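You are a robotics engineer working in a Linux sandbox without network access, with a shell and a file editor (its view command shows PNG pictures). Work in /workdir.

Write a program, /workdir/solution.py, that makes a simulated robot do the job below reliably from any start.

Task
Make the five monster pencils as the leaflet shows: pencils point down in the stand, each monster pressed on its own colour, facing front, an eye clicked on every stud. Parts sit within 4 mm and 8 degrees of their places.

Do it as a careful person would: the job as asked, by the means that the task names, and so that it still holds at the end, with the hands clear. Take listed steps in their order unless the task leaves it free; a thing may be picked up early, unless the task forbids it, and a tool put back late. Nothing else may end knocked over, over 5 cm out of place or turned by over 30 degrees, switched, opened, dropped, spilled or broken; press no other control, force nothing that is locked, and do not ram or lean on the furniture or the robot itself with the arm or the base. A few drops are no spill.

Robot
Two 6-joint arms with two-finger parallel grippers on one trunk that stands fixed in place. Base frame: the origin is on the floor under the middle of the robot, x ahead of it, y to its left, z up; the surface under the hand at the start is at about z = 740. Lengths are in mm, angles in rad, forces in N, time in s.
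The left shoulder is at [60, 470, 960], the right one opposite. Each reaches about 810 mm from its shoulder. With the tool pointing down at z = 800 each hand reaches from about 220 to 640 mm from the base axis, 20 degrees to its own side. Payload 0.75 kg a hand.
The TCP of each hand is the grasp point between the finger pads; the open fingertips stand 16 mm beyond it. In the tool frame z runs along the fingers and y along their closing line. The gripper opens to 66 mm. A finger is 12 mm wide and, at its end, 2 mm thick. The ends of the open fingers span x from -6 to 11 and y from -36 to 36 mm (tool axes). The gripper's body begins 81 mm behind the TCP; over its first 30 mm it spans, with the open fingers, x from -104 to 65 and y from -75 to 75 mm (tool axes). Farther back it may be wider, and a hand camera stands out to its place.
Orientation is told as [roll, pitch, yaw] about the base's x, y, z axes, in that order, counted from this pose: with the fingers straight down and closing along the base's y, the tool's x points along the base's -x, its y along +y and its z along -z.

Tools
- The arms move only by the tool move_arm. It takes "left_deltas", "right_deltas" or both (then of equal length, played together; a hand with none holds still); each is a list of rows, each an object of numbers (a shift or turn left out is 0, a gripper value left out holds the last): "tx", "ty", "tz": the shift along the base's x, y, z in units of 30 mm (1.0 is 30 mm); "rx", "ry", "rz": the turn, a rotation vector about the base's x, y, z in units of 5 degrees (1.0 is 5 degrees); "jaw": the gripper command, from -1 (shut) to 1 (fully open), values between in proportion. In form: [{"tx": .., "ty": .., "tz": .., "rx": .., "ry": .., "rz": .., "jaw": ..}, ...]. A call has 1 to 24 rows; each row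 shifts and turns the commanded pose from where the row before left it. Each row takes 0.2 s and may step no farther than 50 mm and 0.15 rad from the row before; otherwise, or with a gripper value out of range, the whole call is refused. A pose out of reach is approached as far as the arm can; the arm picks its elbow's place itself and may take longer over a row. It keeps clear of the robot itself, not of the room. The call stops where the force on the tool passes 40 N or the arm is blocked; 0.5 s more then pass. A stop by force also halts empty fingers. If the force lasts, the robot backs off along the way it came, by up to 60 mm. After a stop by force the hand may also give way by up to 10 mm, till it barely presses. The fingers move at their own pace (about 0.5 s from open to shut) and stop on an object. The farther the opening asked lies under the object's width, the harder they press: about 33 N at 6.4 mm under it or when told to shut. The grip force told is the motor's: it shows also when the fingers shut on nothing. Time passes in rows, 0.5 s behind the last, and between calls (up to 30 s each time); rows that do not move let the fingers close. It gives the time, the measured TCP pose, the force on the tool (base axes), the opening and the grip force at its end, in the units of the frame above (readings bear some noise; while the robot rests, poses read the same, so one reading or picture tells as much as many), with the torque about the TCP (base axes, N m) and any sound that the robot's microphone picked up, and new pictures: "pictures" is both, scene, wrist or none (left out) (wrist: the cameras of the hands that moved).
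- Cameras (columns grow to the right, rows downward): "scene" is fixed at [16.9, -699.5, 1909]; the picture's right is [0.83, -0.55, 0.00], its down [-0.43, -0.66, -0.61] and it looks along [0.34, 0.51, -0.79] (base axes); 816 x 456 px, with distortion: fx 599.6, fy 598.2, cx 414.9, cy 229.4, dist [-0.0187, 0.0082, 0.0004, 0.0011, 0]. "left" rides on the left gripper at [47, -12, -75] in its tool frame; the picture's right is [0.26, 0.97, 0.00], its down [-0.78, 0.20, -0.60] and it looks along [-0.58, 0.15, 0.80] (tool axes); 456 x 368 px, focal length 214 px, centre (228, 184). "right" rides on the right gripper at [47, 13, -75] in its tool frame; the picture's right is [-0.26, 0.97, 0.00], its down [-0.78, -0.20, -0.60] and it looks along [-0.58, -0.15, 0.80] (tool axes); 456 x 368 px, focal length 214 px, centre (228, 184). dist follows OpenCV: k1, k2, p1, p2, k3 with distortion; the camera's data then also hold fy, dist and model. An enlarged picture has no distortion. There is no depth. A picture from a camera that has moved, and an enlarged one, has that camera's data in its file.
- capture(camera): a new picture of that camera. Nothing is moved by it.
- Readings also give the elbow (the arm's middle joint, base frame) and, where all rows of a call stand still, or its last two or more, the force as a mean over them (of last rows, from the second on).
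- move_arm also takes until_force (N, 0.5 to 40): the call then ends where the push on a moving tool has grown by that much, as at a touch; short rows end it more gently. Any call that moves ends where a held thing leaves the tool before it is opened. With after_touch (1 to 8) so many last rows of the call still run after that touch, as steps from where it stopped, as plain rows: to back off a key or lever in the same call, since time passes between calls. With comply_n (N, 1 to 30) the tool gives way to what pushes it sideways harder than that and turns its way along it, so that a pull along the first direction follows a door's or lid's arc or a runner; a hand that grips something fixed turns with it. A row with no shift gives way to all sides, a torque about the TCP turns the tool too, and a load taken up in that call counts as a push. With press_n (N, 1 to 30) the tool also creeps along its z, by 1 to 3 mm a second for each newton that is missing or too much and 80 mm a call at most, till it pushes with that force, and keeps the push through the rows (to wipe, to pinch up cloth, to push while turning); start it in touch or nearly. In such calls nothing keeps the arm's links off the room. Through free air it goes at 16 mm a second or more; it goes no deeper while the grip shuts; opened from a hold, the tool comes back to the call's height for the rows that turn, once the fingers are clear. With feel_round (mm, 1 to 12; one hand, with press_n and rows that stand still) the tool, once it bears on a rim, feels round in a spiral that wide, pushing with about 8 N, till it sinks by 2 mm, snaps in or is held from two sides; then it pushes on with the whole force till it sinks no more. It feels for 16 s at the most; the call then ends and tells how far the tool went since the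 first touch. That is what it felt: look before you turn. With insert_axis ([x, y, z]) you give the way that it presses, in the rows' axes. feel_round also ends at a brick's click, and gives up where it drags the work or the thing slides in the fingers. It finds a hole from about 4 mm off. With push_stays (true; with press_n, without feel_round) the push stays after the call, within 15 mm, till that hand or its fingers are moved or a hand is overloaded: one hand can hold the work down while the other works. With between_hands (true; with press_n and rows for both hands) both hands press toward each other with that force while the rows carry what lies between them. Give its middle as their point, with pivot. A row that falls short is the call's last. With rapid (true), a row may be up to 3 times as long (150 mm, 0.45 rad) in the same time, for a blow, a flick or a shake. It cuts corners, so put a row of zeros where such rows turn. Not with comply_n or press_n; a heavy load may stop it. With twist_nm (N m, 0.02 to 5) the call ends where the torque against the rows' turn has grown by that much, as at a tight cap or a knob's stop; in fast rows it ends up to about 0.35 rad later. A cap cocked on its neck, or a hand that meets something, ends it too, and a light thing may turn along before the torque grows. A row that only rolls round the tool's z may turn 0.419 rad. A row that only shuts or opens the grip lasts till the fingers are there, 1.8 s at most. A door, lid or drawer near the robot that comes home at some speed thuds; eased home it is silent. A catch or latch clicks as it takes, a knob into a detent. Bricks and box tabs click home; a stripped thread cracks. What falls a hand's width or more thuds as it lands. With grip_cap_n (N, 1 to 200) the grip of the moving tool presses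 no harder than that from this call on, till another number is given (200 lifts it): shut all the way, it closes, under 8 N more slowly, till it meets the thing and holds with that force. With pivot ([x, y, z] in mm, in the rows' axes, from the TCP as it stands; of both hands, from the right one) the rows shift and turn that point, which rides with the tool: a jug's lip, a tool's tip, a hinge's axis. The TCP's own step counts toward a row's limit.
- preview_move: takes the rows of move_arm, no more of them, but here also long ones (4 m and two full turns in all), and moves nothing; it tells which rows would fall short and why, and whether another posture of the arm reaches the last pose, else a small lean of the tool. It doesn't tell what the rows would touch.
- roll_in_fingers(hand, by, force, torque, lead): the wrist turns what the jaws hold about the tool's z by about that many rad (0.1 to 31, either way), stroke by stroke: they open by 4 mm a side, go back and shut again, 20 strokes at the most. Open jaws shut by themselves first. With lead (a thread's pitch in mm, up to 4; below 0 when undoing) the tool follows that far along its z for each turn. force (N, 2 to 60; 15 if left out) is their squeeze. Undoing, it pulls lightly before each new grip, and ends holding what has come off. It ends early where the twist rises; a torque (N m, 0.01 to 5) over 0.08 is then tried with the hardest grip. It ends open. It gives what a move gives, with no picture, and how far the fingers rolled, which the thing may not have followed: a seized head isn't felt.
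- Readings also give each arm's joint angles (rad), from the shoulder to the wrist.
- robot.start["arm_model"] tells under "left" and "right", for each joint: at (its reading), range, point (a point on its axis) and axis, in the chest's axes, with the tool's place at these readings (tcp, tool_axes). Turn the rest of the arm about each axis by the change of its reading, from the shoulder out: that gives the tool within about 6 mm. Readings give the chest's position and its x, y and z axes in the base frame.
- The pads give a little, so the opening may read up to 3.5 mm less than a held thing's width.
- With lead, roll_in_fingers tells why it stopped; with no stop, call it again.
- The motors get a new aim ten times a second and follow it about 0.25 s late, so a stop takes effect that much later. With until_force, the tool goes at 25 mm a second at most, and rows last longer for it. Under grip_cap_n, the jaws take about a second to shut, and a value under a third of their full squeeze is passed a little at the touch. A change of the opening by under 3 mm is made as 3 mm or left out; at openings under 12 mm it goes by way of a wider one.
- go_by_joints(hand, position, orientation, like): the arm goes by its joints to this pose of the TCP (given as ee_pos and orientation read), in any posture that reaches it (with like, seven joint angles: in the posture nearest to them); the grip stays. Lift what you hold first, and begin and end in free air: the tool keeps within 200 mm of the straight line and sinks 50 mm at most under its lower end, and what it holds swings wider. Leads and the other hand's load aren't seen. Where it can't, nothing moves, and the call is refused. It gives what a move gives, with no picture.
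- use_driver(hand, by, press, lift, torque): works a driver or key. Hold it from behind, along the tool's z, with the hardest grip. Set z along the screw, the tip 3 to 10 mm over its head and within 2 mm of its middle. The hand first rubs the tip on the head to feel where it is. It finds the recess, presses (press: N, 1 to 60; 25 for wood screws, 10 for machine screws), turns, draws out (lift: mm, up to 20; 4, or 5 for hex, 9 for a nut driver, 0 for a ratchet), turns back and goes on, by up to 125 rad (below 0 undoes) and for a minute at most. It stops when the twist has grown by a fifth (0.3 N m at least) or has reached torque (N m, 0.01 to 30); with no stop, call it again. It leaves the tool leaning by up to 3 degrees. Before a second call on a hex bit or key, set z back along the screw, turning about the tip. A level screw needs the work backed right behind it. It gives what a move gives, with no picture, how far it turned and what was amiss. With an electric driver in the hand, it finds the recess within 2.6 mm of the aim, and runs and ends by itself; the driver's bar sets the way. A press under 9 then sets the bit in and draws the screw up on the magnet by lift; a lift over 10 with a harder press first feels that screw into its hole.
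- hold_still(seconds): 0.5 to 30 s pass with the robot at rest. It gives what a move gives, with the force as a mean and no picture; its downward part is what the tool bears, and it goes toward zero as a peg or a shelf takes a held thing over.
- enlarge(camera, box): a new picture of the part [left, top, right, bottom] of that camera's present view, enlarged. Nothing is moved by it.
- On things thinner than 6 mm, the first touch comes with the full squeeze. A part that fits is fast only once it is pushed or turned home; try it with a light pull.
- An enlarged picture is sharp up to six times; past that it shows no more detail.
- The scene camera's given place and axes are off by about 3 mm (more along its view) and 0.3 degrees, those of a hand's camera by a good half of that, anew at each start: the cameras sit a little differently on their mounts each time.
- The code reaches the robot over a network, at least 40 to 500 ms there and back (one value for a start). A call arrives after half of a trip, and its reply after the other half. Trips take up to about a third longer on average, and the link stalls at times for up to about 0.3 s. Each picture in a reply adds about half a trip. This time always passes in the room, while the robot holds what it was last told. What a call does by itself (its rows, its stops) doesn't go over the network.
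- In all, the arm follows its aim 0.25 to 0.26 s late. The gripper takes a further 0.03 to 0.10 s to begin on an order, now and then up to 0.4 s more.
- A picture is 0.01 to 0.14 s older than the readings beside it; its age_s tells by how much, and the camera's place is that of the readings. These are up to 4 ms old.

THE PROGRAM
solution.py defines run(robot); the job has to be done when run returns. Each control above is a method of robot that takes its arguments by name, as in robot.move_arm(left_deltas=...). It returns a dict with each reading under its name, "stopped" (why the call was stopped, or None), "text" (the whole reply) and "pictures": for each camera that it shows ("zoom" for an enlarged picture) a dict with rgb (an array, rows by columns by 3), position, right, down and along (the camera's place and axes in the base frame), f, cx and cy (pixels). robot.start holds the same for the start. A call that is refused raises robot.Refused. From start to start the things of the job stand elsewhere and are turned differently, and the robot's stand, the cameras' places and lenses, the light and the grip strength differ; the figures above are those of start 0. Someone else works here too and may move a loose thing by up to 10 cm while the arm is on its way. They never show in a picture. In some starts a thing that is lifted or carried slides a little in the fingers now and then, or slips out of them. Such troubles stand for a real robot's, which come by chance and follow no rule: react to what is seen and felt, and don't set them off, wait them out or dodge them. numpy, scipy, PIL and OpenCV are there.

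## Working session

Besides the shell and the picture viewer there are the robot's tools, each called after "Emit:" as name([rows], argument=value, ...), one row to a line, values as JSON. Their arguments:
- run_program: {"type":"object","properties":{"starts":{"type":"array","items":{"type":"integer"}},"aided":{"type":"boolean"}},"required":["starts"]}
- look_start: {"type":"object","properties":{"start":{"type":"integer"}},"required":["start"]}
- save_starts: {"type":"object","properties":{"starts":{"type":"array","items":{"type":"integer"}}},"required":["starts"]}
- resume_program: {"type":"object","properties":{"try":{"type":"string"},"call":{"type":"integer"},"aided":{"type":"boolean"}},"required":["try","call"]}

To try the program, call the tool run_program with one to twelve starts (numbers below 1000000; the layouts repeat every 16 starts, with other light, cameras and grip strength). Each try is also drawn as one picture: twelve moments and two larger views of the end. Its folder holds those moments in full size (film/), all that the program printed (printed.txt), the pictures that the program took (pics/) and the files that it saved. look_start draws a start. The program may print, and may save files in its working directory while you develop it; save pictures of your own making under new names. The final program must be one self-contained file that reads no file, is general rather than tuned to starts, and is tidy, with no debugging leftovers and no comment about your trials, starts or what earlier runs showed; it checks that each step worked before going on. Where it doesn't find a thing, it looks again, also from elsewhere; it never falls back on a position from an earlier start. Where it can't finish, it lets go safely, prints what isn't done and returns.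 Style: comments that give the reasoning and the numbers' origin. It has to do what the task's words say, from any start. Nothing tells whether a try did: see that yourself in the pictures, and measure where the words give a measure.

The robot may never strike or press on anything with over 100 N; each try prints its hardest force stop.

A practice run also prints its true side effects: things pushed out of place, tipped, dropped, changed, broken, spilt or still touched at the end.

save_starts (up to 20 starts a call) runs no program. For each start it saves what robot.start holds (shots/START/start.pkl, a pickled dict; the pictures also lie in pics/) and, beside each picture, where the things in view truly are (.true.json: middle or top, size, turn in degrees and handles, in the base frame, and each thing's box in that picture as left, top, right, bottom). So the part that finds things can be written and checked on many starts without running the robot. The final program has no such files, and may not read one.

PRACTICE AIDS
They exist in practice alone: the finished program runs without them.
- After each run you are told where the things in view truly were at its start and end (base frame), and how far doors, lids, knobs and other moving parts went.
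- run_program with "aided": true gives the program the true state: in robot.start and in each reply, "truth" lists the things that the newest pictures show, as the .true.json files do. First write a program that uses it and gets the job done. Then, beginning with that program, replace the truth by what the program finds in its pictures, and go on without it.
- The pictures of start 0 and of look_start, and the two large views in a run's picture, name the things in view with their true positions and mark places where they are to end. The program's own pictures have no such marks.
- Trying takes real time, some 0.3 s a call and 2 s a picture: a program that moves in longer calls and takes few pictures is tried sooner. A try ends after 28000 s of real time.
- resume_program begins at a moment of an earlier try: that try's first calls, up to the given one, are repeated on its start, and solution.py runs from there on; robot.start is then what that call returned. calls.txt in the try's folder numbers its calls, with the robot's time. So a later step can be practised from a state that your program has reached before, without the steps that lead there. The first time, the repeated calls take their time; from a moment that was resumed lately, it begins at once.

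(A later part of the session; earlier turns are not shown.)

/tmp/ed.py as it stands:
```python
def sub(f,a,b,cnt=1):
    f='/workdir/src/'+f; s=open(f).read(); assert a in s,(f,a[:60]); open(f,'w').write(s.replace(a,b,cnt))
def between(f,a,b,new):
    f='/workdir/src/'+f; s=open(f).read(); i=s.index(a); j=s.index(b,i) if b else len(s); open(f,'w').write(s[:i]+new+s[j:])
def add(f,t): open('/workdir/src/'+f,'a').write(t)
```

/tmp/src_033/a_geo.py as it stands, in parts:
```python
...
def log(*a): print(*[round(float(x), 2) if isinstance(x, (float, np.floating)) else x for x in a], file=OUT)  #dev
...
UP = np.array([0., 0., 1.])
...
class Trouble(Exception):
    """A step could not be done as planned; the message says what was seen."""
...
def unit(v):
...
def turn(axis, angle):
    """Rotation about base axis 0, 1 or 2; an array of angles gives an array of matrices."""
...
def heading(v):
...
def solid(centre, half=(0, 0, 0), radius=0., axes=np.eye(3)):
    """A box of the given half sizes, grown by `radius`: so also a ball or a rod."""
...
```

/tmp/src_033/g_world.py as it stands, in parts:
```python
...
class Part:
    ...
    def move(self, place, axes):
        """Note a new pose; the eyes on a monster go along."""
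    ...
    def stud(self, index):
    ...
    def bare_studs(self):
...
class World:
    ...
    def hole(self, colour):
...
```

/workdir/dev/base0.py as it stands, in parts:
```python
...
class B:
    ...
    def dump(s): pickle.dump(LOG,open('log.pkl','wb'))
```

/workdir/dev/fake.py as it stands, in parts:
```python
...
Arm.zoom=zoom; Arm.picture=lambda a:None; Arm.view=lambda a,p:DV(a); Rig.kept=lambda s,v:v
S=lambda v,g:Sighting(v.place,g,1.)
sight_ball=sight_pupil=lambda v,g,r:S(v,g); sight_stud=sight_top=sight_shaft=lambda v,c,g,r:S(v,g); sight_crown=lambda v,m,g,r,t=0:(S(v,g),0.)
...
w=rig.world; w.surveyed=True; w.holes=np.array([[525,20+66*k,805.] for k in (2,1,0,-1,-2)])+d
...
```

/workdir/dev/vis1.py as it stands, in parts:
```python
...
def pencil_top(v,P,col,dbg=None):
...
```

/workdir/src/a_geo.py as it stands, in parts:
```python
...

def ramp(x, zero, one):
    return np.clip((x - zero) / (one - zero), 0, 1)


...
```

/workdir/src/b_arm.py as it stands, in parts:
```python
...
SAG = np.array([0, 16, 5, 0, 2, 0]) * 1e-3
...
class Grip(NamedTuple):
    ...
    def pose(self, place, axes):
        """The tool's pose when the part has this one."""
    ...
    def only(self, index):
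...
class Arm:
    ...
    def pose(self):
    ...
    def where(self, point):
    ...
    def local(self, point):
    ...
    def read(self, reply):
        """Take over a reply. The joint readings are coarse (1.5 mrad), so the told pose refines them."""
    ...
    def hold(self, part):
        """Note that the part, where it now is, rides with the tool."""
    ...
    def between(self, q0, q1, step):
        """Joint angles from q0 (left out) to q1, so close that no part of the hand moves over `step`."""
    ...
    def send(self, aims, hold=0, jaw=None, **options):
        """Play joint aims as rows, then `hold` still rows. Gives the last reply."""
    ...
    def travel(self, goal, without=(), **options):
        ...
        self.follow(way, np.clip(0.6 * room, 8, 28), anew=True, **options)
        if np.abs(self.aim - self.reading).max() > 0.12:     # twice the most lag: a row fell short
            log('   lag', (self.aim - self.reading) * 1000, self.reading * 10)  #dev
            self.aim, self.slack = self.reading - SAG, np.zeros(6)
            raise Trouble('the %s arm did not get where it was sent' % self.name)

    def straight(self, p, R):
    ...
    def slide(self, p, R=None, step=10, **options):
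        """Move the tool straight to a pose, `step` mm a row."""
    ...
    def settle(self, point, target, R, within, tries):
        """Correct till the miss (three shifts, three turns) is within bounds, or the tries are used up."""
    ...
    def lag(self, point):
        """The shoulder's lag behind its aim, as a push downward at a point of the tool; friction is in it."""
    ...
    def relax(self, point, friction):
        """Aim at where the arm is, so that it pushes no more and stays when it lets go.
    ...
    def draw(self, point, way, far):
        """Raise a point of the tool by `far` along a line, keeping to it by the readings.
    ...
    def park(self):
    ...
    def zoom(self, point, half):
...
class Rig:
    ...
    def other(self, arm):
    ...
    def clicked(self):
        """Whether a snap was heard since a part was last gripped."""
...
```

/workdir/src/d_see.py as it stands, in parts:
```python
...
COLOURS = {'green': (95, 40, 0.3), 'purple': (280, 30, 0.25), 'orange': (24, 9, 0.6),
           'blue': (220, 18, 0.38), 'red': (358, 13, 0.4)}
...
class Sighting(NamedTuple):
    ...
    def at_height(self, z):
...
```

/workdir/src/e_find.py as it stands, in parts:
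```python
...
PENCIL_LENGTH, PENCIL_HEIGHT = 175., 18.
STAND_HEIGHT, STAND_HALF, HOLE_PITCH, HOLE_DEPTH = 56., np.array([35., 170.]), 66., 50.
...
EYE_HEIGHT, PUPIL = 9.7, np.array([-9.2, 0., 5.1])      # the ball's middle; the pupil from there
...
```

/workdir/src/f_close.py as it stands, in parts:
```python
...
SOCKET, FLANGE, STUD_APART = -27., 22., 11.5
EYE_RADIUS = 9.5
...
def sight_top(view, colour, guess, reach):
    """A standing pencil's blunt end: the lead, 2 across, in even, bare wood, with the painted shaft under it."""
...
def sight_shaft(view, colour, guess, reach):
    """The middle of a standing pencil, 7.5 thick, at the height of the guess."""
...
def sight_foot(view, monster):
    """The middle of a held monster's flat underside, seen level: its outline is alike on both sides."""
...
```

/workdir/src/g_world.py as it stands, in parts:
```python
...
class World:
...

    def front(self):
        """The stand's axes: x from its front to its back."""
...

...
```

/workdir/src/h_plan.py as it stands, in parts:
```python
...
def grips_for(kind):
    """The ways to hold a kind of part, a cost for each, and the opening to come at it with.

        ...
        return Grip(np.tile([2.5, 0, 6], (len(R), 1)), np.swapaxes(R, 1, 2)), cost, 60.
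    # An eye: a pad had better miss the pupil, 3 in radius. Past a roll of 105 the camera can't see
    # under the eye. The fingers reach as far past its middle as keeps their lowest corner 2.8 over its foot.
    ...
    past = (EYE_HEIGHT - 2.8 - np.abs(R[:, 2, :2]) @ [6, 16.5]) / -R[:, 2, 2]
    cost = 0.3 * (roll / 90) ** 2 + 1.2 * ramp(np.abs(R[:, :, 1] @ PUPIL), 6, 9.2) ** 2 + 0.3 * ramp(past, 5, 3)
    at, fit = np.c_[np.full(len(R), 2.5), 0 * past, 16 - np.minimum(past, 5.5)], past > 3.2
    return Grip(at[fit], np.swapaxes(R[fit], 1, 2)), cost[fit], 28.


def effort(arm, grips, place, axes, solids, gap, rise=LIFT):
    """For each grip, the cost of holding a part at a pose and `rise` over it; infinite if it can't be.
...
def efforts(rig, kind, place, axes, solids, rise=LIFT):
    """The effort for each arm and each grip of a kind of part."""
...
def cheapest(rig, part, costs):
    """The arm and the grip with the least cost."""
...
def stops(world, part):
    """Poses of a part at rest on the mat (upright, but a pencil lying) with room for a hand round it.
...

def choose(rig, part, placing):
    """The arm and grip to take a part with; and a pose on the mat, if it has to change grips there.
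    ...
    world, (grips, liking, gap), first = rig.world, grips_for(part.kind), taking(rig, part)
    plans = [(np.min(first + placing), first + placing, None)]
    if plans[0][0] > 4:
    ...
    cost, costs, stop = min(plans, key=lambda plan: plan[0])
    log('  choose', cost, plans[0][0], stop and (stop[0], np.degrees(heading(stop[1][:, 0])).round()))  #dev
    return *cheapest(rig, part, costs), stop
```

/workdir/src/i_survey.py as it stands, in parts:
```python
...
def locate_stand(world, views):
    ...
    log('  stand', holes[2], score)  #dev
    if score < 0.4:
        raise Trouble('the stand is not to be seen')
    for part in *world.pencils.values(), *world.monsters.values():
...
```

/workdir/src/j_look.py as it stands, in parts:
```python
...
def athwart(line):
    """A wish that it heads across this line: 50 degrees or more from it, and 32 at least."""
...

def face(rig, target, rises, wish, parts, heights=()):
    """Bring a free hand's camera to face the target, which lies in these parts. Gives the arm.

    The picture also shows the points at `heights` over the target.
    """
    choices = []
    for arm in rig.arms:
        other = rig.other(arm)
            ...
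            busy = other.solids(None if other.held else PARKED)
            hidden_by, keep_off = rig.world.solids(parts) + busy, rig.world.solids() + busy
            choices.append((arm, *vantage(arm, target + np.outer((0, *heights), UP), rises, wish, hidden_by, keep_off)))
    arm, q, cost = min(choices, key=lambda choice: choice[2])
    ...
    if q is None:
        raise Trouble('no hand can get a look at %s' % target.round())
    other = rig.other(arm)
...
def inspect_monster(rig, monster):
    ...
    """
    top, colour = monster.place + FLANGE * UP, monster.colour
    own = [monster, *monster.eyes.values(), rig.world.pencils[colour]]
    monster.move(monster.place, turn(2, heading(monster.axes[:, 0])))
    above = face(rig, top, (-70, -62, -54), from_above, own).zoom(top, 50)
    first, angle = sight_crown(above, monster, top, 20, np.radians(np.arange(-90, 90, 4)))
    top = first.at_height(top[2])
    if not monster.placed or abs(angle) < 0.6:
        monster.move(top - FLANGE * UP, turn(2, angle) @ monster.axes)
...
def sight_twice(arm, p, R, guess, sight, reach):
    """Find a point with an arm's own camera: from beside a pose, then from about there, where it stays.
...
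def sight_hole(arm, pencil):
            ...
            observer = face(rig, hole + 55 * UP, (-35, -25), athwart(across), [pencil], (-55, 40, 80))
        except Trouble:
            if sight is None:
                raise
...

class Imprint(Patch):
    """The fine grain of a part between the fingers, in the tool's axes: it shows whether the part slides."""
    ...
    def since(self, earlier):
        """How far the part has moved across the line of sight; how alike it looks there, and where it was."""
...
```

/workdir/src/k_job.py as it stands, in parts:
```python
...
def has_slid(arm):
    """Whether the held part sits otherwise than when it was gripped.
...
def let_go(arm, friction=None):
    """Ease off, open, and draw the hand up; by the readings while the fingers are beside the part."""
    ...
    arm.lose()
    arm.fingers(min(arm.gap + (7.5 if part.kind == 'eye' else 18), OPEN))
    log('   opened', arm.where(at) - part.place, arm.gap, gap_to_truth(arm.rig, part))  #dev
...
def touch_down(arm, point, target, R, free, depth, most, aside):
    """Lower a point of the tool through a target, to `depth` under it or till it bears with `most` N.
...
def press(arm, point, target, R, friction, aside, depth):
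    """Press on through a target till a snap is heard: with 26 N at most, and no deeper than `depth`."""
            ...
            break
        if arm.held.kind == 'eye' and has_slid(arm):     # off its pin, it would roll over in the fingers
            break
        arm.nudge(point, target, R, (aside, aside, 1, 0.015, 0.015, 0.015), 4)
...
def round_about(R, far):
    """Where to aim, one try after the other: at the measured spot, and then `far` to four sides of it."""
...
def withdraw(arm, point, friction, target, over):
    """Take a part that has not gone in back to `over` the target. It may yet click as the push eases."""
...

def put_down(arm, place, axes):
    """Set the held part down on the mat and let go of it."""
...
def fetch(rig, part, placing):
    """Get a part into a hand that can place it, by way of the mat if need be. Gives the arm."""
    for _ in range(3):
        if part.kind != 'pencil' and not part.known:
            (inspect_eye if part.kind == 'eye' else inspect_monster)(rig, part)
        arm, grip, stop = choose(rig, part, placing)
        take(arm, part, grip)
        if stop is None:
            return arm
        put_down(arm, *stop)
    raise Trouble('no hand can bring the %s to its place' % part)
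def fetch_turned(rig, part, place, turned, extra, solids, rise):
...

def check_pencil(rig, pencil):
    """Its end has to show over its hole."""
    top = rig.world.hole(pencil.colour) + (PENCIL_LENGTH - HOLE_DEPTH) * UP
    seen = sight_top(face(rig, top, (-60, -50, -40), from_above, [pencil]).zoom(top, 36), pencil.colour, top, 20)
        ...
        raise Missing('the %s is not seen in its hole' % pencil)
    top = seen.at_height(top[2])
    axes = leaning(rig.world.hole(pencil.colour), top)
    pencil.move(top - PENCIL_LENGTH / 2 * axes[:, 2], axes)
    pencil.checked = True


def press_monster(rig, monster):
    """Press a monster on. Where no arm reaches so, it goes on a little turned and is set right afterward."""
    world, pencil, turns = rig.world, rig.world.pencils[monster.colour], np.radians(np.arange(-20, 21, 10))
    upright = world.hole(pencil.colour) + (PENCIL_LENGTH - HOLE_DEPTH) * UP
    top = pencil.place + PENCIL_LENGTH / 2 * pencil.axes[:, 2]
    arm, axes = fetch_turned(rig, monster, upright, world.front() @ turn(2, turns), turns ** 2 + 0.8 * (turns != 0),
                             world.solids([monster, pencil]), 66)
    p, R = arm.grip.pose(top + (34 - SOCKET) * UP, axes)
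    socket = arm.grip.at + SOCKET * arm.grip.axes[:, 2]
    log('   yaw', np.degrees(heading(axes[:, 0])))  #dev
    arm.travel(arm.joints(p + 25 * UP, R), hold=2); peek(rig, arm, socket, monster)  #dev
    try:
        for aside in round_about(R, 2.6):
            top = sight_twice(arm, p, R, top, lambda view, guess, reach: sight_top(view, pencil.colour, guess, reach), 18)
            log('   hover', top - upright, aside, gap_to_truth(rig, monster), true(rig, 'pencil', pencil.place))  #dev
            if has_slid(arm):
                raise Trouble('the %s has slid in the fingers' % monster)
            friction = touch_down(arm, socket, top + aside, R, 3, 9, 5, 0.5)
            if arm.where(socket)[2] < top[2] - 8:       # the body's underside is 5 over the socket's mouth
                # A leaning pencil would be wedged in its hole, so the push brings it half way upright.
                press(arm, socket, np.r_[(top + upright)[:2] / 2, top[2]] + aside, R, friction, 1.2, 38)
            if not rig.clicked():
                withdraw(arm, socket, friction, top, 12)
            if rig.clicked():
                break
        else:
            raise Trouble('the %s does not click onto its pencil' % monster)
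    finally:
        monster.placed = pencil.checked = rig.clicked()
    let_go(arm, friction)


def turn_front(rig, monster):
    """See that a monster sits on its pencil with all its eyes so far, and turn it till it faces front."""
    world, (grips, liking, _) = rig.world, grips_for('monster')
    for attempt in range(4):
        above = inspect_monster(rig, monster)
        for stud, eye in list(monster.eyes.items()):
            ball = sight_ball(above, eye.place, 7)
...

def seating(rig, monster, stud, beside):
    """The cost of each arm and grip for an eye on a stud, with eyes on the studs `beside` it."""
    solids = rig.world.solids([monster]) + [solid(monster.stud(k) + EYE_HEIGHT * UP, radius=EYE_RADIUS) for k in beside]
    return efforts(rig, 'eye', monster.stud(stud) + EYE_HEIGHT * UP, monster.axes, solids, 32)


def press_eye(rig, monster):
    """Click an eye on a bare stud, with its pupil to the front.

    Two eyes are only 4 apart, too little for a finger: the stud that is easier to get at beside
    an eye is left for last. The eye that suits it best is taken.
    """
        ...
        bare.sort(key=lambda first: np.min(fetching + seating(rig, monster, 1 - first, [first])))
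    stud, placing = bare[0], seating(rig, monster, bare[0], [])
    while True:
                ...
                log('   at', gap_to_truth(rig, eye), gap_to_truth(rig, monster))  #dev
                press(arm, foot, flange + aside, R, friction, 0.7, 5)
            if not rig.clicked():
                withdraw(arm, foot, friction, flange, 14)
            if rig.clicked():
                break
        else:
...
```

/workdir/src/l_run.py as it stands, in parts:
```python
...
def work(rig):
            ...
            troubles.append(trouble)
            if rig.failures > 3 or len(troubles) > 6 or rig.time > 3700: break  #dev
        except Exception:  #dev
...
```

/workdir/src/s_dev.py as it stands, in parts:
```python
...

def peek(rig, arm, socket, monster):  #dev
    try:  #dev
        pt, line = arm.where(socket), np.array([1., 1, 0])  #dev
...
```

```bash
cd /workdir && cat > /tmp/e1.py <<'EOF'
exec(open('/workdir/dev/ed.py').read())
sub('i_survey.py','if score < 0.4:\n        raise Trouble(\'the stand','if score < (0.15 if world.surveyed else 0.25):      # pencils hide the holes\n        raise Trouble(\'the stand')
# face
sub('j_look.py','''    The picture also shows the points at `heights` over the target.
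    """
    choices = []
''','''    The picture also shows the points at `heights` over the target. The hand stays higher than a
    monster on the mat, in case someone has moved one.
    """
    choices, low = [], solid([600, 0, rig.world.level], (600, 1500, 40))
''')
sub('j_look.py','rig.world.solids() + busy\n','rig.world.solids() + busy + [low]\n')
sub('j_look.py','''def face(rig,''','''def anyhow(sight):
    return 0.


def face(rig,''')
# inspect monster
sub('j_look.py','''    top, colour = monster.place + FLANGE * UP, monster.colour
    own = [monster, *monster.eyes.values(), rig.world.pencils[colour]]
    monster.move(monster.place, turn(2, heading(monster.axes[:, 0])))
''','''    colour, own = monster.colour, [monster, *monster.eyes.values(), rig.world.pencils[monster.colour]]
    height = rig.world.pencil_top(colour)[2] if monster.placed else monster.place[2]
    monster.move(np.r_[monster.place[:2], height], turn(2, heading(monster.axes[:, 0])))
    top = monster.place + FLANGE * UP
''')
sub('j_look.py','''    top = first.at_height(top[2])
    if not monster.placed''','''    if first.score < 0.25:
        log('   above', first.score)  #dev
        raise (Trouble if monster.placed else Missing)('the %s is not where it was' % monster)
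    top = first.at_height(top[2])
    if not monster.placed''')
sub('g_world.py','''    def front(self):''','''    def pencil_top(self, colour):
        """Where an upright pencil ends; that is also the origin of the monster on it."""
        return self.hole(colour) + (PENCIL_LENGTH - HOLE_DEPTH) * UP

    def front(self):''')
sub('k_job.py',"top = rig.world.hole(pencil.colour) + (PENCIL_LENGTH - HOLE_DEPTH) * UP","top = rig.world.pencil_top(pencil.colour)")
# socket
sub('j_look.py','''class Imprint(Patch):''','''def sight_socket(arm, pencil):
    """Measure a held monster against the pencil just under it, with the other hand's camera.

    The soft body may sit 3 off between the pads, and the socket forgives 1. Each level view
    tells how far left or right of the pencil it is; the grip is corrected by that.
    """
    rig, monster, wish = arm.rig, arm.held, anyhow
    lines, misses = [[0.25, 0, 0], [0, 0.25, 0], UP], [0., 0., 0.]      # what no view tells stays as it was
    neck = pencil.place + (PENCIL_LENGTH / 2 - 7) * pencil.axes[:, 2]
    for _ in range(2):
        try:
            view = face(rig, neck + 15 * UP, (-4, 4, 12), wish, [monster, pencil], (20, -20)).zoom(neck + 22 * UP, 36)
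        except Unseen:
            break
        socket, foot = monster.place + SOCKET * monster.axes[:, 2], sight_foot(view, monster)
        shaft = sight_shaft(view, pencil.colour, neck + foot.point - socket, 5)
        across, wish = unit(np.cross(socket - view.place, UP)), athwart(socket - view.place)
        log('   socket', across * 10, (foot.point - socket - shaft.point + neck) @ across, 'frames', shaft.point - neck, 'scores', foot.score, shaft.score)  #dev
        pickle.dump((monster.colour, socket, monster.place, monster.axes, neck, foot, shaft, view.__dict__), open('peeks.pkl', 'ab'))  #dev
        if foot.score > 0.6 and shaft.score > 0.3:
            lines.append(across)
            misses.append((foot.point - socket - shaft.point + neck) @ across)
    miss = np.linalg.lstsq(lines, misses, rcond=None)[0]
    log('   socket is off by', miss, 'tool', arm.pose()[1].T @ miss)  #dev
    monster.move(monster.place + miss, monster.axes)
    arm.hold(monster)
    rig.other(arm).park()


class Imprint(Patch):''')
sub('a_geo.py','''def ramp(''','''class Unseen(Trouble):
    """No camera can be brought to face a thing."""


def ramp(''')
sub('j_look.py',"raise Trouble('no hand can get a look","raise Unseen('no hand can get a look")
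sub('j_look.py','''        except Trouble:
            if sight is None:''','''        except Unseen:
            if sight is None:''')
# travel guard
sub('b_arm.py','''        if np.abs(self.aim - self.reading).max() > 0.12:     # twice the most lag: a row fell short
            log('   lag', (self.aim - self.reading) * 1000, self.reading * 10)  #dev
            self.aim, self.slack = self.reading - SAG, np.zeros(6)
            raise Trouble('the %s arm did not get where it was sent' % self.name)
''','''        for _ in range(3):
            if np.abs(self.aim - self.reading).max() < 0.12:     # twice the most lag at rest
                return
            log('   lag', (self.aim - self.reading) * 1000, self.reading * 10)  #dev
            self.send([], hold=3)
        self.aim, self.slack = self.reading - SAG, np.zeros(6)      # a row fell short
        raise Trouble('the %s arm did not get where it was sent' % self.name)
''')
# eye grips
sub('h_plan.py','''    cost = 0.3 * (roll / 90) ** 2 + 1.2 * ramp(np.abs(R[:, :, 1] @ PUPIL), 6, 9.2) ** 2 + 0.3 * ramp(past, 5, 3)
    at, fit = np.c_[np.full(len(R), 2.5), 0 * past, 16 - np.minimum(past, 5.5)], past > 3.2
''','''    pupil = np.abs(R[:, :, 1] @ PUPIL)
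    cost = 0.3 * (roll / 90) ** 2 + 0.4 * ramp(pupil, 5.5, 7) ** 2 + 0.3 * ramp(past, 5, 3)
    at, fit = np.c_[np.full(len(R), 2.5), 0 * past, 16 - np.minimum(past, 5.5)], (past > 3.2) & (pupil < 7.1)
''')
sub('h_plan.py',"# An eye: a pad had better miss the pupil","# An eye: the pads have to miss the pupil")
between('k_job.py','def seating(','def press_eye','''def seating(rig, monster, stud, beside):
    """The cost of each arm and grip for an eye on a stud, with eyes on the studs `beside` it.

    There the fingers open by 6 only, not by the 9 to spare that they are reckoned with.
    """
    solids = rig.world.solids([monster, *monster.eyes.values()])
    solids += [solid(monster.stud(k) + EYE_HEIGHT * UP, radius=EYE_RADIUS - 3) for k in beside]
    return efforts(rig, 'eye', monster.stud(stud) + EYE_HEIGHT * UP, monster.axes, solids, 32)


''')
sub('k_job.py',"seating(rig, monster, bare[0], [])","seating(rig, monster, bare[0], list(monster.eyes))")
sub('k_job.py',"(7.5 if part.kind == 'eye' else 18)","(6 if part.kind == 'eye' else 18)")
# press
sub('k_job.py','''        if arm.held.kind == 'eye' and has_slid(arm):     # off its pin, it would roll over in the fingers
''','''        if arm.held.kind == 'eye' and arm.lag(point) > friction + 12 and has_slid(arm):     # it would roll over
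''')
sub('k_job.py','''def put_down(''','''def brings_along(arm, point, friction, monster):
    """A snap may go unheard, so try a pressed eye with a light pull: if it is fast, the monster rises too."""
    observer = face(arm.rig, monster.place, (-20, -10, 0), anyhow, [monster])
    arm.relax(point, friction)
    before = Imprint(observer, observer.local(monster.place), 'monster')
    arm.draw(point, UP, 5)
    shift, alike, _ = Imprint(observer, before.centre, 'monster').since(before)
    risen = observer.pose()[1][2] @ shift
    log('   pull', risen, alike)  #dev
    observer.park()
    return alike > 0.25 and risen > 3


def put_down(''')
sub('k_job.py','''                press(arm, foot, flange + aside, R, friction, 0.7, 5)
''','''                press(arm, foot, flange + aside, R, friction, 0.7, 5)
                if not rig.clicked() and brings_along(arm, foot, friction, monster):
                    press(arm, foot, flange + aside, R, friction, 0.7, 5)
                    rig.heard += 'snap'
''')
between('k_job.py','def press_monster','def turn_front','''def press_monster(rig, monster):
    """Press a monster on. Where no arm reaches so, it goes on a little turned and is set right afterward."""
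    world, pencil, turns = rig.world, rig.world.pencils[monster.colour], np.radians(np.arange(-20, 21, 10))
    upright, top = world.pencil_top(pencil.colour), pencil.place + PENCIL_LENGTH / 2 * pencil.axes[:, 2]
    arm, axes = fetch_turned(rig, monster, upright, world.front() @ turn(2, turns), turns ** 2 + 0.8 * (turns != 0),
                             world.solids([monster, pencil]), 66)
    p, R = arm.grip.pose(top + (34 - SOCKET) * UP, axes)
    log('   yaw', np.degrees(heading(axes[:, 0])))  #dev
    try:
        for attempt, aside in enumerate(round_about(R, 1.6)):
            top = sight_twice(arm, p, R, top, lambda view, guess, reach: sight_top(view, pencil.colour, guess, reach), 18)
            note_top(world, pencil, top)
            log('   hover', top - upright, aside, gap_to_truth(rig, monster), true(rig, 'pencil', pencil.place))  #dev
            if has_slid(arm):
                raise Trouble('the %s has slid in the fingers' % monster)
            if not attempt:
                arm.slide(*arm.grip.pose(top + (14 - SOCKET) * UP, axes), step=8, hold=1)
                arm.settle(arm.grip.at, top + (9 - SOCKET) * UP, R, (1.5, 1.5, 2, 0.025, 0.025, 0.04), 3)
                sight_socket(arm, pencil)
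            socket = arm.grip.at + SOCKET * arm.grip.axes[:, 2]
            friction = touch_down(arm, socket, top + aside, R, 3, 9, 5, 0.5)
            if arm.where(socket)[2] < top[2] - 5:
                # A leaning pencil would be wedged in its hole, so the push brings it half way upright.
                press(arm, socket, np.r_[(top + upright)[:2] / 2, top[2]] + aside, R, friction, 1.2, 38)
            if arm.where(socket)[2] < top[2] + SOCKET + 1 and not has_slid(arm):    # home, even if the snap went unheard
                rig.heard += 'snap'
            if not rig.clicked():
                withdraw(arm, socket, friction, top, 12)
            if rig.clicked():
                break
        else:
            raise Trouble('the %s does not click onto its pencil' % monster)
    finally:
        monster.placed = pencil.checked = rig.clicked()
    let_go(arm, friction)


''')
sub('k_job.py','''    top = seen.at_height(top[2])
    axes = leaning(rig.world.hole(pencil.colour), top)
    pencil.move(top - PENCIL_LENGTH / 2 * axes[:, 2], axes)
''','''    note_top(rig.world, pencil, seen.at_height(top[2]))
''')
sub('k_job.py','''def check_pencil(''','''def note_top(world, pencil, top):
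    axes = leaning(world.hole(pencil.colour), top)
    pencil.move(top - PENCIL_LENGTH / 2 * axes[:, 2], axes)


def check_pencil(''')
sub('k_job.py',"if arm.where(socket)[2] < top[2] + SOCKET + 1 and not has_slid(arm):","if not rig.clicked() and arm.where(socket)[2] < top[2] + SOCKET + 1 and not has_slid(arm):")
sub('l_run.py','rig.failures > 3 or len(troubles) > 6 or rig.time > 3700','rig.failures > 4 or len(troubles) > 8 or rig.time > 4400')
between('s_dev.py','\ndef peek(',None,'')
EOF
python3 /tmp/e1.py && sed -i "s/^S=lambda v,g:Sighting(v.place,g,1.)/S=lambda v,g:Sighting(v.place,g,1.); sight_foot=lambda v,m:S(v,m.place+SOCKET*UP)/" dev/fake.py && python3 build.py && time sh dev/fakeall.sh
```

```text
4 calls 1040 sim 2675 pics 189 cpu 78 undone 0
Trouble: no hand can bring the white eye to its place
Trouble: no hand can bring the white eye to its place
Trouble: no hand can bring the white eye to its place
Trouble: no hand can bring the white eye to its place
Trouble: no hand can bring the white eye to its place
0 calls 1229 sim 2681 pics 195 cpu 112 undone 11
1 calls 937 sim 2390 pics 178 cpu 63 undone 0
2 calls 1028 sim 2540 pics 189 cpu 69 undone 0
5 calls 1045 sim 2576 pics 190 cpu 66 undone 0
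6 calls 1034 sim 2581 pics 190 cpu 71 undone 0
11 calls 1072 sim 2642 pics 195 cpu 70 undone 0
7 calls 992 sim 2495 pics 188 cpu 82 undone 0
13 calls 1081 sim 2676 pics 195 cpu 71 undone 0
15 calls 984 sim 2516 pics 184 cpu 76 undone 0
0 staged 18 0.0 0.0 0.0 0.0 0.0 maxcost 2.82 2.84 3.5 look 0.54 0.64 0.81
TROUBLE no hand can bring the white eye to its place 863
TROUBLE no hand can bring the white eye to its place 953
TROUBLE no hand can bring the white eye to its place 1040
TROUBLE no hand can bring the white eye to its place 1134
TROUBLE no hand can bring the white eye to its place 1227
4 staged 4 0.0 0.0 0.0 0.0 0.0 maxcost 1.7 2.02 2.54 look 0.68 0.7 0.85
1 staged 2 0.0 0.0 0.0 0.0 0.0 maxcost 3.43 3.59 3.63 look 0.6 0.61 0.83
2 staged 4 0.0 0.0 0.0 0.0 0.0 maxcost 2.3 2.8 3.3 look 0.54 0.69 0.81
5 staged 4 0.0 0.0 0.0 0.0 0.0 maxcost 3.44 3.5 3.91 look 0.67 0.68 0.85
6 staged 4 0.0 0.0 0.0 0.0 0.0 maxcost 2.34 2.77 3.76 look 0.62 0.79 0.89
7 staged 4 0.0 0.0 0.0 0.0 0.0 maxcost 2.18 2.38 3.74 look 0.62 0.63 0.72
11 staged 5 0.0 0.0 0.0 0.0 0.0 maxcost 2.44 2.58 3.82 look 0.48 0.99 1.31
15 staged 3 0.0 0.0 0.0 0.0 0.0 maxcost 2.8 2.93 3.16 look 0.47 0.97 1.23
13 staged 5 0.0 0.0 0.0 0.0 0.0 maxcost 2.67 2.74 3.82 look 0.55 0.96 1.2
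real	6m51.423s
user	12m35.339s
sys	0m6.957s
```

```bash
cd /workdir && grep -E "^==|choose|  grip|TROUBLE" /tmp/fake0.txt | sed -n '/press_eye/,$p' | head -40 | cut -c1-170; grep -E "^==|choose|  grip|TROUBLE" /tmp/fake11.txt | sed -n '/press_eye/,$p' | head -40 | cut -c1-170
```

```text
== press_eye green monster time 1643.3
  choose 2.57 2.57 None
  grip white eye left az -40.0 tilt 44.0 slant 0.0 xz -0.69 cost 2.57
   gripped white eye 17.3 [-0.3  0.1  0.1] [-0.3  0.1  0.1] None
== press_eye purple monster time 1721.9
  choose 1.71 inf (array([380. , -60. , 758.7]), np.float64(-30.0))
  grip white eye right az 0.0 tilt 12.0 slant 0.0 xz -0.21 cost 0.23
   gripped white eye 17.3 [-0.  0.  0.] [-0.  0.  0.] None
  choose 0.48 0.48 None
  grip white eye left az -30.0 tilt 28.0 slant 0.0 xz -0.47 cost 0.48
   gripped white eye 17.3 [-0.1 -0.   0.1] [-0.1 -0.   0.1] None
== press_eye purple monster time 1866.1
  choose 4.33 inf (array([ 360. , -140. ,  758.7]), np.float64(90.0))
  grip white eye right az -180.0 tilt 12.0 slant 0.0 xz -0.21 cost 0.23
   gripped white eye 17.3 [ 0. -0.  0.] [ 0. -0.  0.] None
  choose 4.32 inf (array([ 360. , -140. ,  758.7]), np.float64(90.0))
  grip white eye right az 160.0 tilt 12.0 slant -3.08 xz -0.2 cost 0.22
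   gripped white eye 17.3 [0. 0. 0.] [0. 0. 0.] None
  choose 4.32 inf (array([ 360. , -140. ,  758.7]), np.float64(90.0))
  grip white eye right az 160.0 tilt 12.0 slant -3.08 xz -0.2 cost 0.22
   gripped white eye 17.3 [0. 0. 0.] [0. 0. 0.] None
TROUBLE no hand can bring the white eye to its place 863
== press_eye purple monster time 2046.5
  choose 4.32 inf (array([ 360. , -140. ,  758.7]), np.float64(90.0))
  grip white eye right az 160.0 tilt 12.0 slant -3.08 xz -0.2 cost 0.22
   gripped white eye 17.3 [0. 0. 0.] [0. 0. 0.] None
  choose 4.32 inf (array([ 360. , -140. ,  758.7]), np.float64(90.0))
  grip white eye right az -170.0 tilt 12.0 slant 3.08 xz -0.2 cost 0.22
   gripped white eye 17.3 [0. 0. 0.] [0. 0. 0.] None
  choose 4.32 inf (array([ 360. , -140. ,  758.7]), np.float64(90.0))
  grip white eye right az -180.0 tilt 12.0 slant -3.08 xz -0.2 cost 0.22
   gripped white eye 17.3 [0. 0. 0.] [0. 0. 0.] None
TROUBLE no hand can bring the white eye to its place 953
== press_eye purple monster time 2203.5
  choose 4.32 inf (array([ 360. , -140. ,  758.7]), np.float64(90.0))
  grip white eye right az 170.0 tilt 12.0 slant 0.0 xz -0.21 cost 0.22
   gripped white eye 17.3 [ 0.  0. -0.] [ 0.  0. -0.] None
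  choose 4.32 inf (array([ 360. , -140. ,  758.7]), np.float64(90.0))
  grip white eye right az -170.0 tilt 12.0 slant -3.08 xz -0.2 cost 0.22
   gripped white eye 17.3 [0. 0. 0.] [0. 0. 0.] None
== press_eye green monster time 1734.9
  choose 0.38 0.38 None
  grip white eye left az -30.0 tilt 28.0 slant 0.0 xz -0.47 cost 0.38
   gripped white eye 17.3 [-0.1 -0.   0. ] [-0.1 -0.   0. ] None
== press_eye purple monster time 1819.6
  choose 0.37 0.37 None
  grip white eye left az -30.0 tilt 28.0 slant 0.0 xz -0.47 cost 0.37
   gripped white eye 17.3 [-0.1 -0.   0. ] [-0.1 -0.   0. ] None
== press_eye purple monster time 1903.6
  choose 1.92 1.92 None
  grip white eye left az -50.0 tilt 36.0 slant 0.0 xz -0.59 cost 1.92
   gripped white eye 17.3 [-0.1  0.   0.1] [-0.1  0.   0.1] None
== press_eye orange monster time 1999.5
  choose 0.84 0.84 None
  grip white eye left az -40.0 tilt 36.0 slant 0.0 xz -0.59 cost 0.84
   gripped white eye 17.3 [-0.1  0.   0.1] [-0.1  0.   0.1] None
== press_eye orange monster time 2089.4
  choose 2.62 inf (array([405. , -40. , 758.7]), np.float64(0.0))
  grip white eye right az 30.0 tilt 12.0 slant 0.0 xz -0.21 cost 0.22
   gripped white eye 17.3 [0. 0. 0.] [0. 0. 0.] None
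  choose 1.4 1.4 None
  grip white eye left az -50.0 tilt 28.0 slant 0.0 xz -0.47 cost 1.4
   gripped white eye 17.3 [-0.1  0.   0. ] [-0.1  0.   0. ] None
== press_eye blue monster time 2236.3
  choose 2.58 2.58 None
  grip white eye left az -40.0 tilt 44.0 slant 0.0 xz -0.69 cost 2.58
   gripped white eye 17.3 [-0.1  0.3  0.1] [-0.1  0.3  0.1] None
== press_eye red monster time 2329.9
  choose 1.76 1.76 None
  grip white eye right az 20.0 tilt 52.0 slant 0.0 xz -0.79 cost 1.76
   gripped white eye 17.3 [-0.  0.  0.] [-0.  0.  0.] None
== press_eye red monster time 2414.1
  choose 3.03 inf (array([360. ,   0. , 758.7]), np.float64(-60.0))
  grip white eye right az 150.0 tilt 12.0 slant 0.0 xz -0.21 cost 0.29
   gripped white eye 17.3 [ 0. -0.  0.] [ 0. -0.  0.] None
  choose 1.74 1.74 None
  grip white eye left az -50.0 tilt 44.0 slant 0.0 xz -0.69 cost 1.74
   gripped white eye 17.3 [-0.1  0.1  0. ] [-0.1  0.1  0. ] None
== check_finished green monster time 2548.6
== check_finished purple monster time 2562.6
```

```bash
cd /workdir && cat > /tmp/s1.py <<'EOF'
import sys; sys.argv=['x',sys.argv[1]]
src=open('/workdir/dev/fake.py').read().split("t=time.time(); work")[0]
exec(src)
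for c in COLOURS:
    w.pencils[c].move(w.pencil_top(c)-87.5*UP,np.eye(3)); w.monsters[c].move(w.pencil_top(c),np.eye(3))
G,liking,_=grips_for('eye')
az=np.degrees(heading(G.axes[:,2])); tilt=np.degrees(np.arccos(-G.axes[:,2,2])); sl=np.degrees(np.arcsin(G.axes[:,1,2]))
def desc(cost):
    out=[]
    for i in np.argsort(cost.ravel())[:3]:
        s,k=np.unravel_index(i,cost.shape); out.append('%s az%d t%d sl%d %.1f'%('LR'[s],az[k],tilt[k],sl[k],cost[s,k]))
    return '%d/%d '%((cost<4).sum(),np.isfinite(cost).sum())+' | '.join(out)
for c in COLOURS:
    m=w.monsters[c]
    for k in m.bare_studs():
        print(c,k,'alone',desc(liking+seating(rig,m,k,[])))
        if len(m.bare_studs())>1: print(c,k,'  2nd',desc(liking+seating(rig,m,k,[1-k])))
    for k in m.bare_studs():
        e=w.eyes.pop(); w.eyes.insert(0,e); m.eyes[k]=e
    m.move(m.place,m.axes)
EOF
python3 /tmp/s1.py 0; python3 /tmp/s1.py 5
```

```text
green 0 alone 135/135 L az-29 t27 sl0 0.1 | L az-40 t27 sl0 0.2 | L az-20 t27 sl0 0.2
purple 0 alone 43/43 L az-40 t36 sl0 0.2 | L az-29 t36 sl0 0.2 | L az-40 t27 sl0 0.3
purple 0   2nd 10/12 L az-50 t36 sl0 1.2 | L az-49 t44 sl0 1.2 | L az-50 t27 sl0 1.4
purple 1 alone 29/29 L az-40 t36 sl0 0.2 | L az-29 t36 sl0 0.3 | L az-19 t36 sl0 0.3
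purple 1   2nd 2/2 R az49 t52 sl0 2.7 | R az40 t52 sl0 4.0 | R az150 t11 sl-3 inf
orange 0 alone 23/23 L az-19 t44 sl0 0.5 | L az-19 t52 sl0 0.6 | L az-10 t52 sl0 0.6
orange 0   2nd 4/4 L az-50 t36 sl0 1.7 | L az-40 t44 sl0 2.3 | L az-49 t44 sl0 3.1
orange 1 alone 23/23 L az-40 t44 sl0 0.4 | L az-19 t52 sl0 0.6 | R az29 t52 sl0 0.6
orange 1   2nd 4/4 R az49 t44 sl0 1.5 | R az49 t52 sl0 1.5 | R az40 t52 sl0 2.3
blue 0 alone 27/27 R az40 t44 sl0 0.3 | R az29 t44 sl0 0.4 | R az40 t36 sl0 0.4
red 0 alone 46/46 R az40 t36 sl0 0.2 | R az29 t36 sl0 0.2 | R az40 t27 sl0 0.3
red 0   2nd 1/3 R az40 t19 sl-5 3.0 | R az50 t19 sl0 4.4 | R az29 t19 sl-5 5.2
red 1 alone 52/52 R az29 t27 sl0 0.1 | R az40 t27 sl0 0.2 | R az20 t27 sl0 0.2
red 1   2nd 12/12 R az50 t27 sl0 1.2 | R az50 t36 sl0 1.2 | R az49 t44 sl0 1.3
green 0 alone 221/221 L az-29 t19 sl0 0.1 | L az-19 t19 sl0 0.1 | L az-10 t19 sl0 0.1
purple 0 alone 123/123 L az-29 t27 sl0 0.1 | L az-40 t27 sl0 0.2 | L az-20 t27 sl0 0.2
purple 0   2nd 32/39 L az-40 t19 sl5 1.0 | L az-50 t27 sl0 1.2 | L az-50 t36 sl0 1.2
purple 1 alone 53/53 L az-29 t27 sl0 0.1 | L az-40 t27 sl0 0.2 | L az-20 t27 sl0 0.2
purple 1   2nd 2/3 L az-40 t19 sl5 2.0 | L az-50 t19 sl0 3.4 | L az-29 t19 sl5 4.2
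orange 0 alone 28/28 L az-19 t36 sl0 0.3 | L az-29 t36 sl0 0.3 | L az-19 t44 sl0 0.4
orange 0   2nd 6/6 L az-50 t36 sl0 1.2 | L az-50 t27 sl0 1.7 | L az-40 t44 sl0 2.4
orange 1 alone 27/27 L az-40 t36 sl0 0.3 | L az-29 t36 sl0 0.3 | L az-40 t44 sl0 0.3
orange 1   2nd 2/2 R az49 t52 sl0 1.8 | R az40 t52 sl0 2.8 | R az150 t11 sl-3 inf
blue 0 alone 25/25 L az-40 t44 sl0 0.5 | R az29 t52 sl0 0.6 | L az-19 t52 sl0 0.6
red 0 alone 28/28 R az40 t44 sl0 0.3 | R az40 t36 sl0 0.3 | R az29 t44 sl0 0.4
red 0   2nd 2/2 L az-49 t52 sl0 2.5 | L az-40 t52 sl0 2.5 | R az150 t11 sl-3 inf
red 1 alone 29/29 R az40 t36 sl0 0.2 | R az29 t36 sl0 0.3 | R az19 t36 sl0 0.3
red 1   2nd 8/8 R az49 t44 sl0 1.2 | R az50 t36 sl0 1.2 | R az50 t27 sl0 1.9
```

```bash
cd /workdir && cat > /tmp/e2.py <<'EOF'
exec(open('/workdir/dev/ed.py').read())
between('h_plan.py',"    plans = [(np.min(first + placing)","    log('  choose'",'''    useful, solids = np.isfinite(np.minimum(first, placing)).any(0), world.solids([part])

    def by_way_of(stop, solids):
        there = np.full(first.shape, np.inf)
        there[:, useful] = [effort(arm, grips.only(useful), *stop, solids, gap) for arm in rig.arms]
        return Plan(np.min(first + there) + np.min(liking + there + placing) + 1, first + there, stop)

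    best = Plan(np.min(first + placing), first + placing, None)
    direct = best.cost  #dev
    if best.cost > 4:       # ranked on a bare table first, which is quicker
        for hope in sorted((by_way_of(stop, solids[:3]) for stop in stops(world, part)), key=lambda plan: plan.cost):
            if hope.cost < best.cost:
                best = min(best, by_way_of(hope.stop, solids), key=lambda plan: plan.cost)
    cost, stop = best.cost, best.stop  #dev
''')
sub('h_plan.py',"log('  choose', cost, plans[0][0], stop","log('  choose', cost, direct, stop")
sub('h_plan.py',"return *cheapest(rig, part, costs), stop","return *cheapest(rig, part, best.taking), best.stop")
sub('h_plan.py','''def choose(''','''class Plan(NamedTuple):
    """What it costs to bring a part to its place; what each arm and grip costs at first; its stop on the mat."""
    cost: float
    taking: np.ndarray
    stop: tuple


def choose(''')
sub('h_plan.py',"0.4 * ramp(pupil, 5.5, 7) ** 2 + 0.3","0.4 * ramp(pupil, 5.5, 7) ** 2 + 6 * (pupil > 7.1) + 0.3")
sub('h_plan.py',"(past > 3.2) & (pupil < 7.1)","(past > 3.2) & (pupil < 8.3)")
sub('h_plan.py',"# An eye: the pads have to miss the pupil","# An eye: a pad had better miss the pupil")
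EOF
python3 /tmp/e2.py; python3 build.py; (python3 dev/fake.py 0 & python3 dev/fake.py 3; wait); grep -E "^==|choose|  grip |TROUBLE" /tmp/fake0.txt | sed -n '/press_eye/,$p' | head -40 | cut -c1-170; nproc
```

```text
0 calls 1029 sim 2533 pics 189 cpu 66 undone 0
3 calls 937 sim 2391 pics 178 cpu 70 undone 0
== press_eye green monster time 1643.3
  choose 2.57 2.57 None
  grip white eye left az -40.0 tilt 44.0 slant 0.0 xz -0.69 cost 2.57
== press_eye purple monster time 1721.9
  choose 1.71 inf (array([380. , -60. , 758.7]), np.float64(-30.0))
  grip white eye right az 0.0 tilt 12.0 slant 0.0 xz -0.21 cost 0.23
  choose 0.48 0.48 None
  grip white eye left az -30.0 tilt 28.0 slant 0.0 xz -0.47 cost 0.48
== press_eye purple monster time 1866.1
  choose 4.34 inf (array([ 360. , -140. ,  758.7]), np.float64(-90.0))
  grip white eye right az 30.0 tilt 12.0 slant 0.0 xz -0.21 cost 0.25
  choose 3.09 3.09 None
  grip white eye right az 50.0 tilt 52.0 slant 0.0 xz -0.79 cost 3.09
== press_eye orange monster time 2010.4
  choose 3.46 3.46 None
  grip white eye right az 50.0 tilt 44.0 slant 0.0 xz -0.69 cost 3.46
== press_eye orange monster time 2093.5
  choose 3.43 3.43 None
  grip white eye right az 50.0 tilt 44.0 slant 0.0 xz -0.69 cost 3.43
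== press_eye blue monster time 2185.9
  choose 1.52 1.52 None
  grip white eye right az 10.0 tilt 44.0 slant 0.0 xz -0.69 cost 1.52
== press_eye red monster time 2264.6
  choose 1.24 1.24 None
  grip white eye right az -10.0 tilt 44.0 slant 0.0 xz -0.69 cost 1.24
== press_eye red monster time 2337.5
  choose 3.27 3.27 None
  grip white eye right az 50.0 tilt 44.0 slant 0.0 xz -0.69 cost 3.27
== check_finished green monster time 2415.7
== check_finished purple monster time 2441.7
== check_finished orange monster time 2463.4
== check_finished blue monster time 2477.4
== check_finished red monster time 2492.2
2
```

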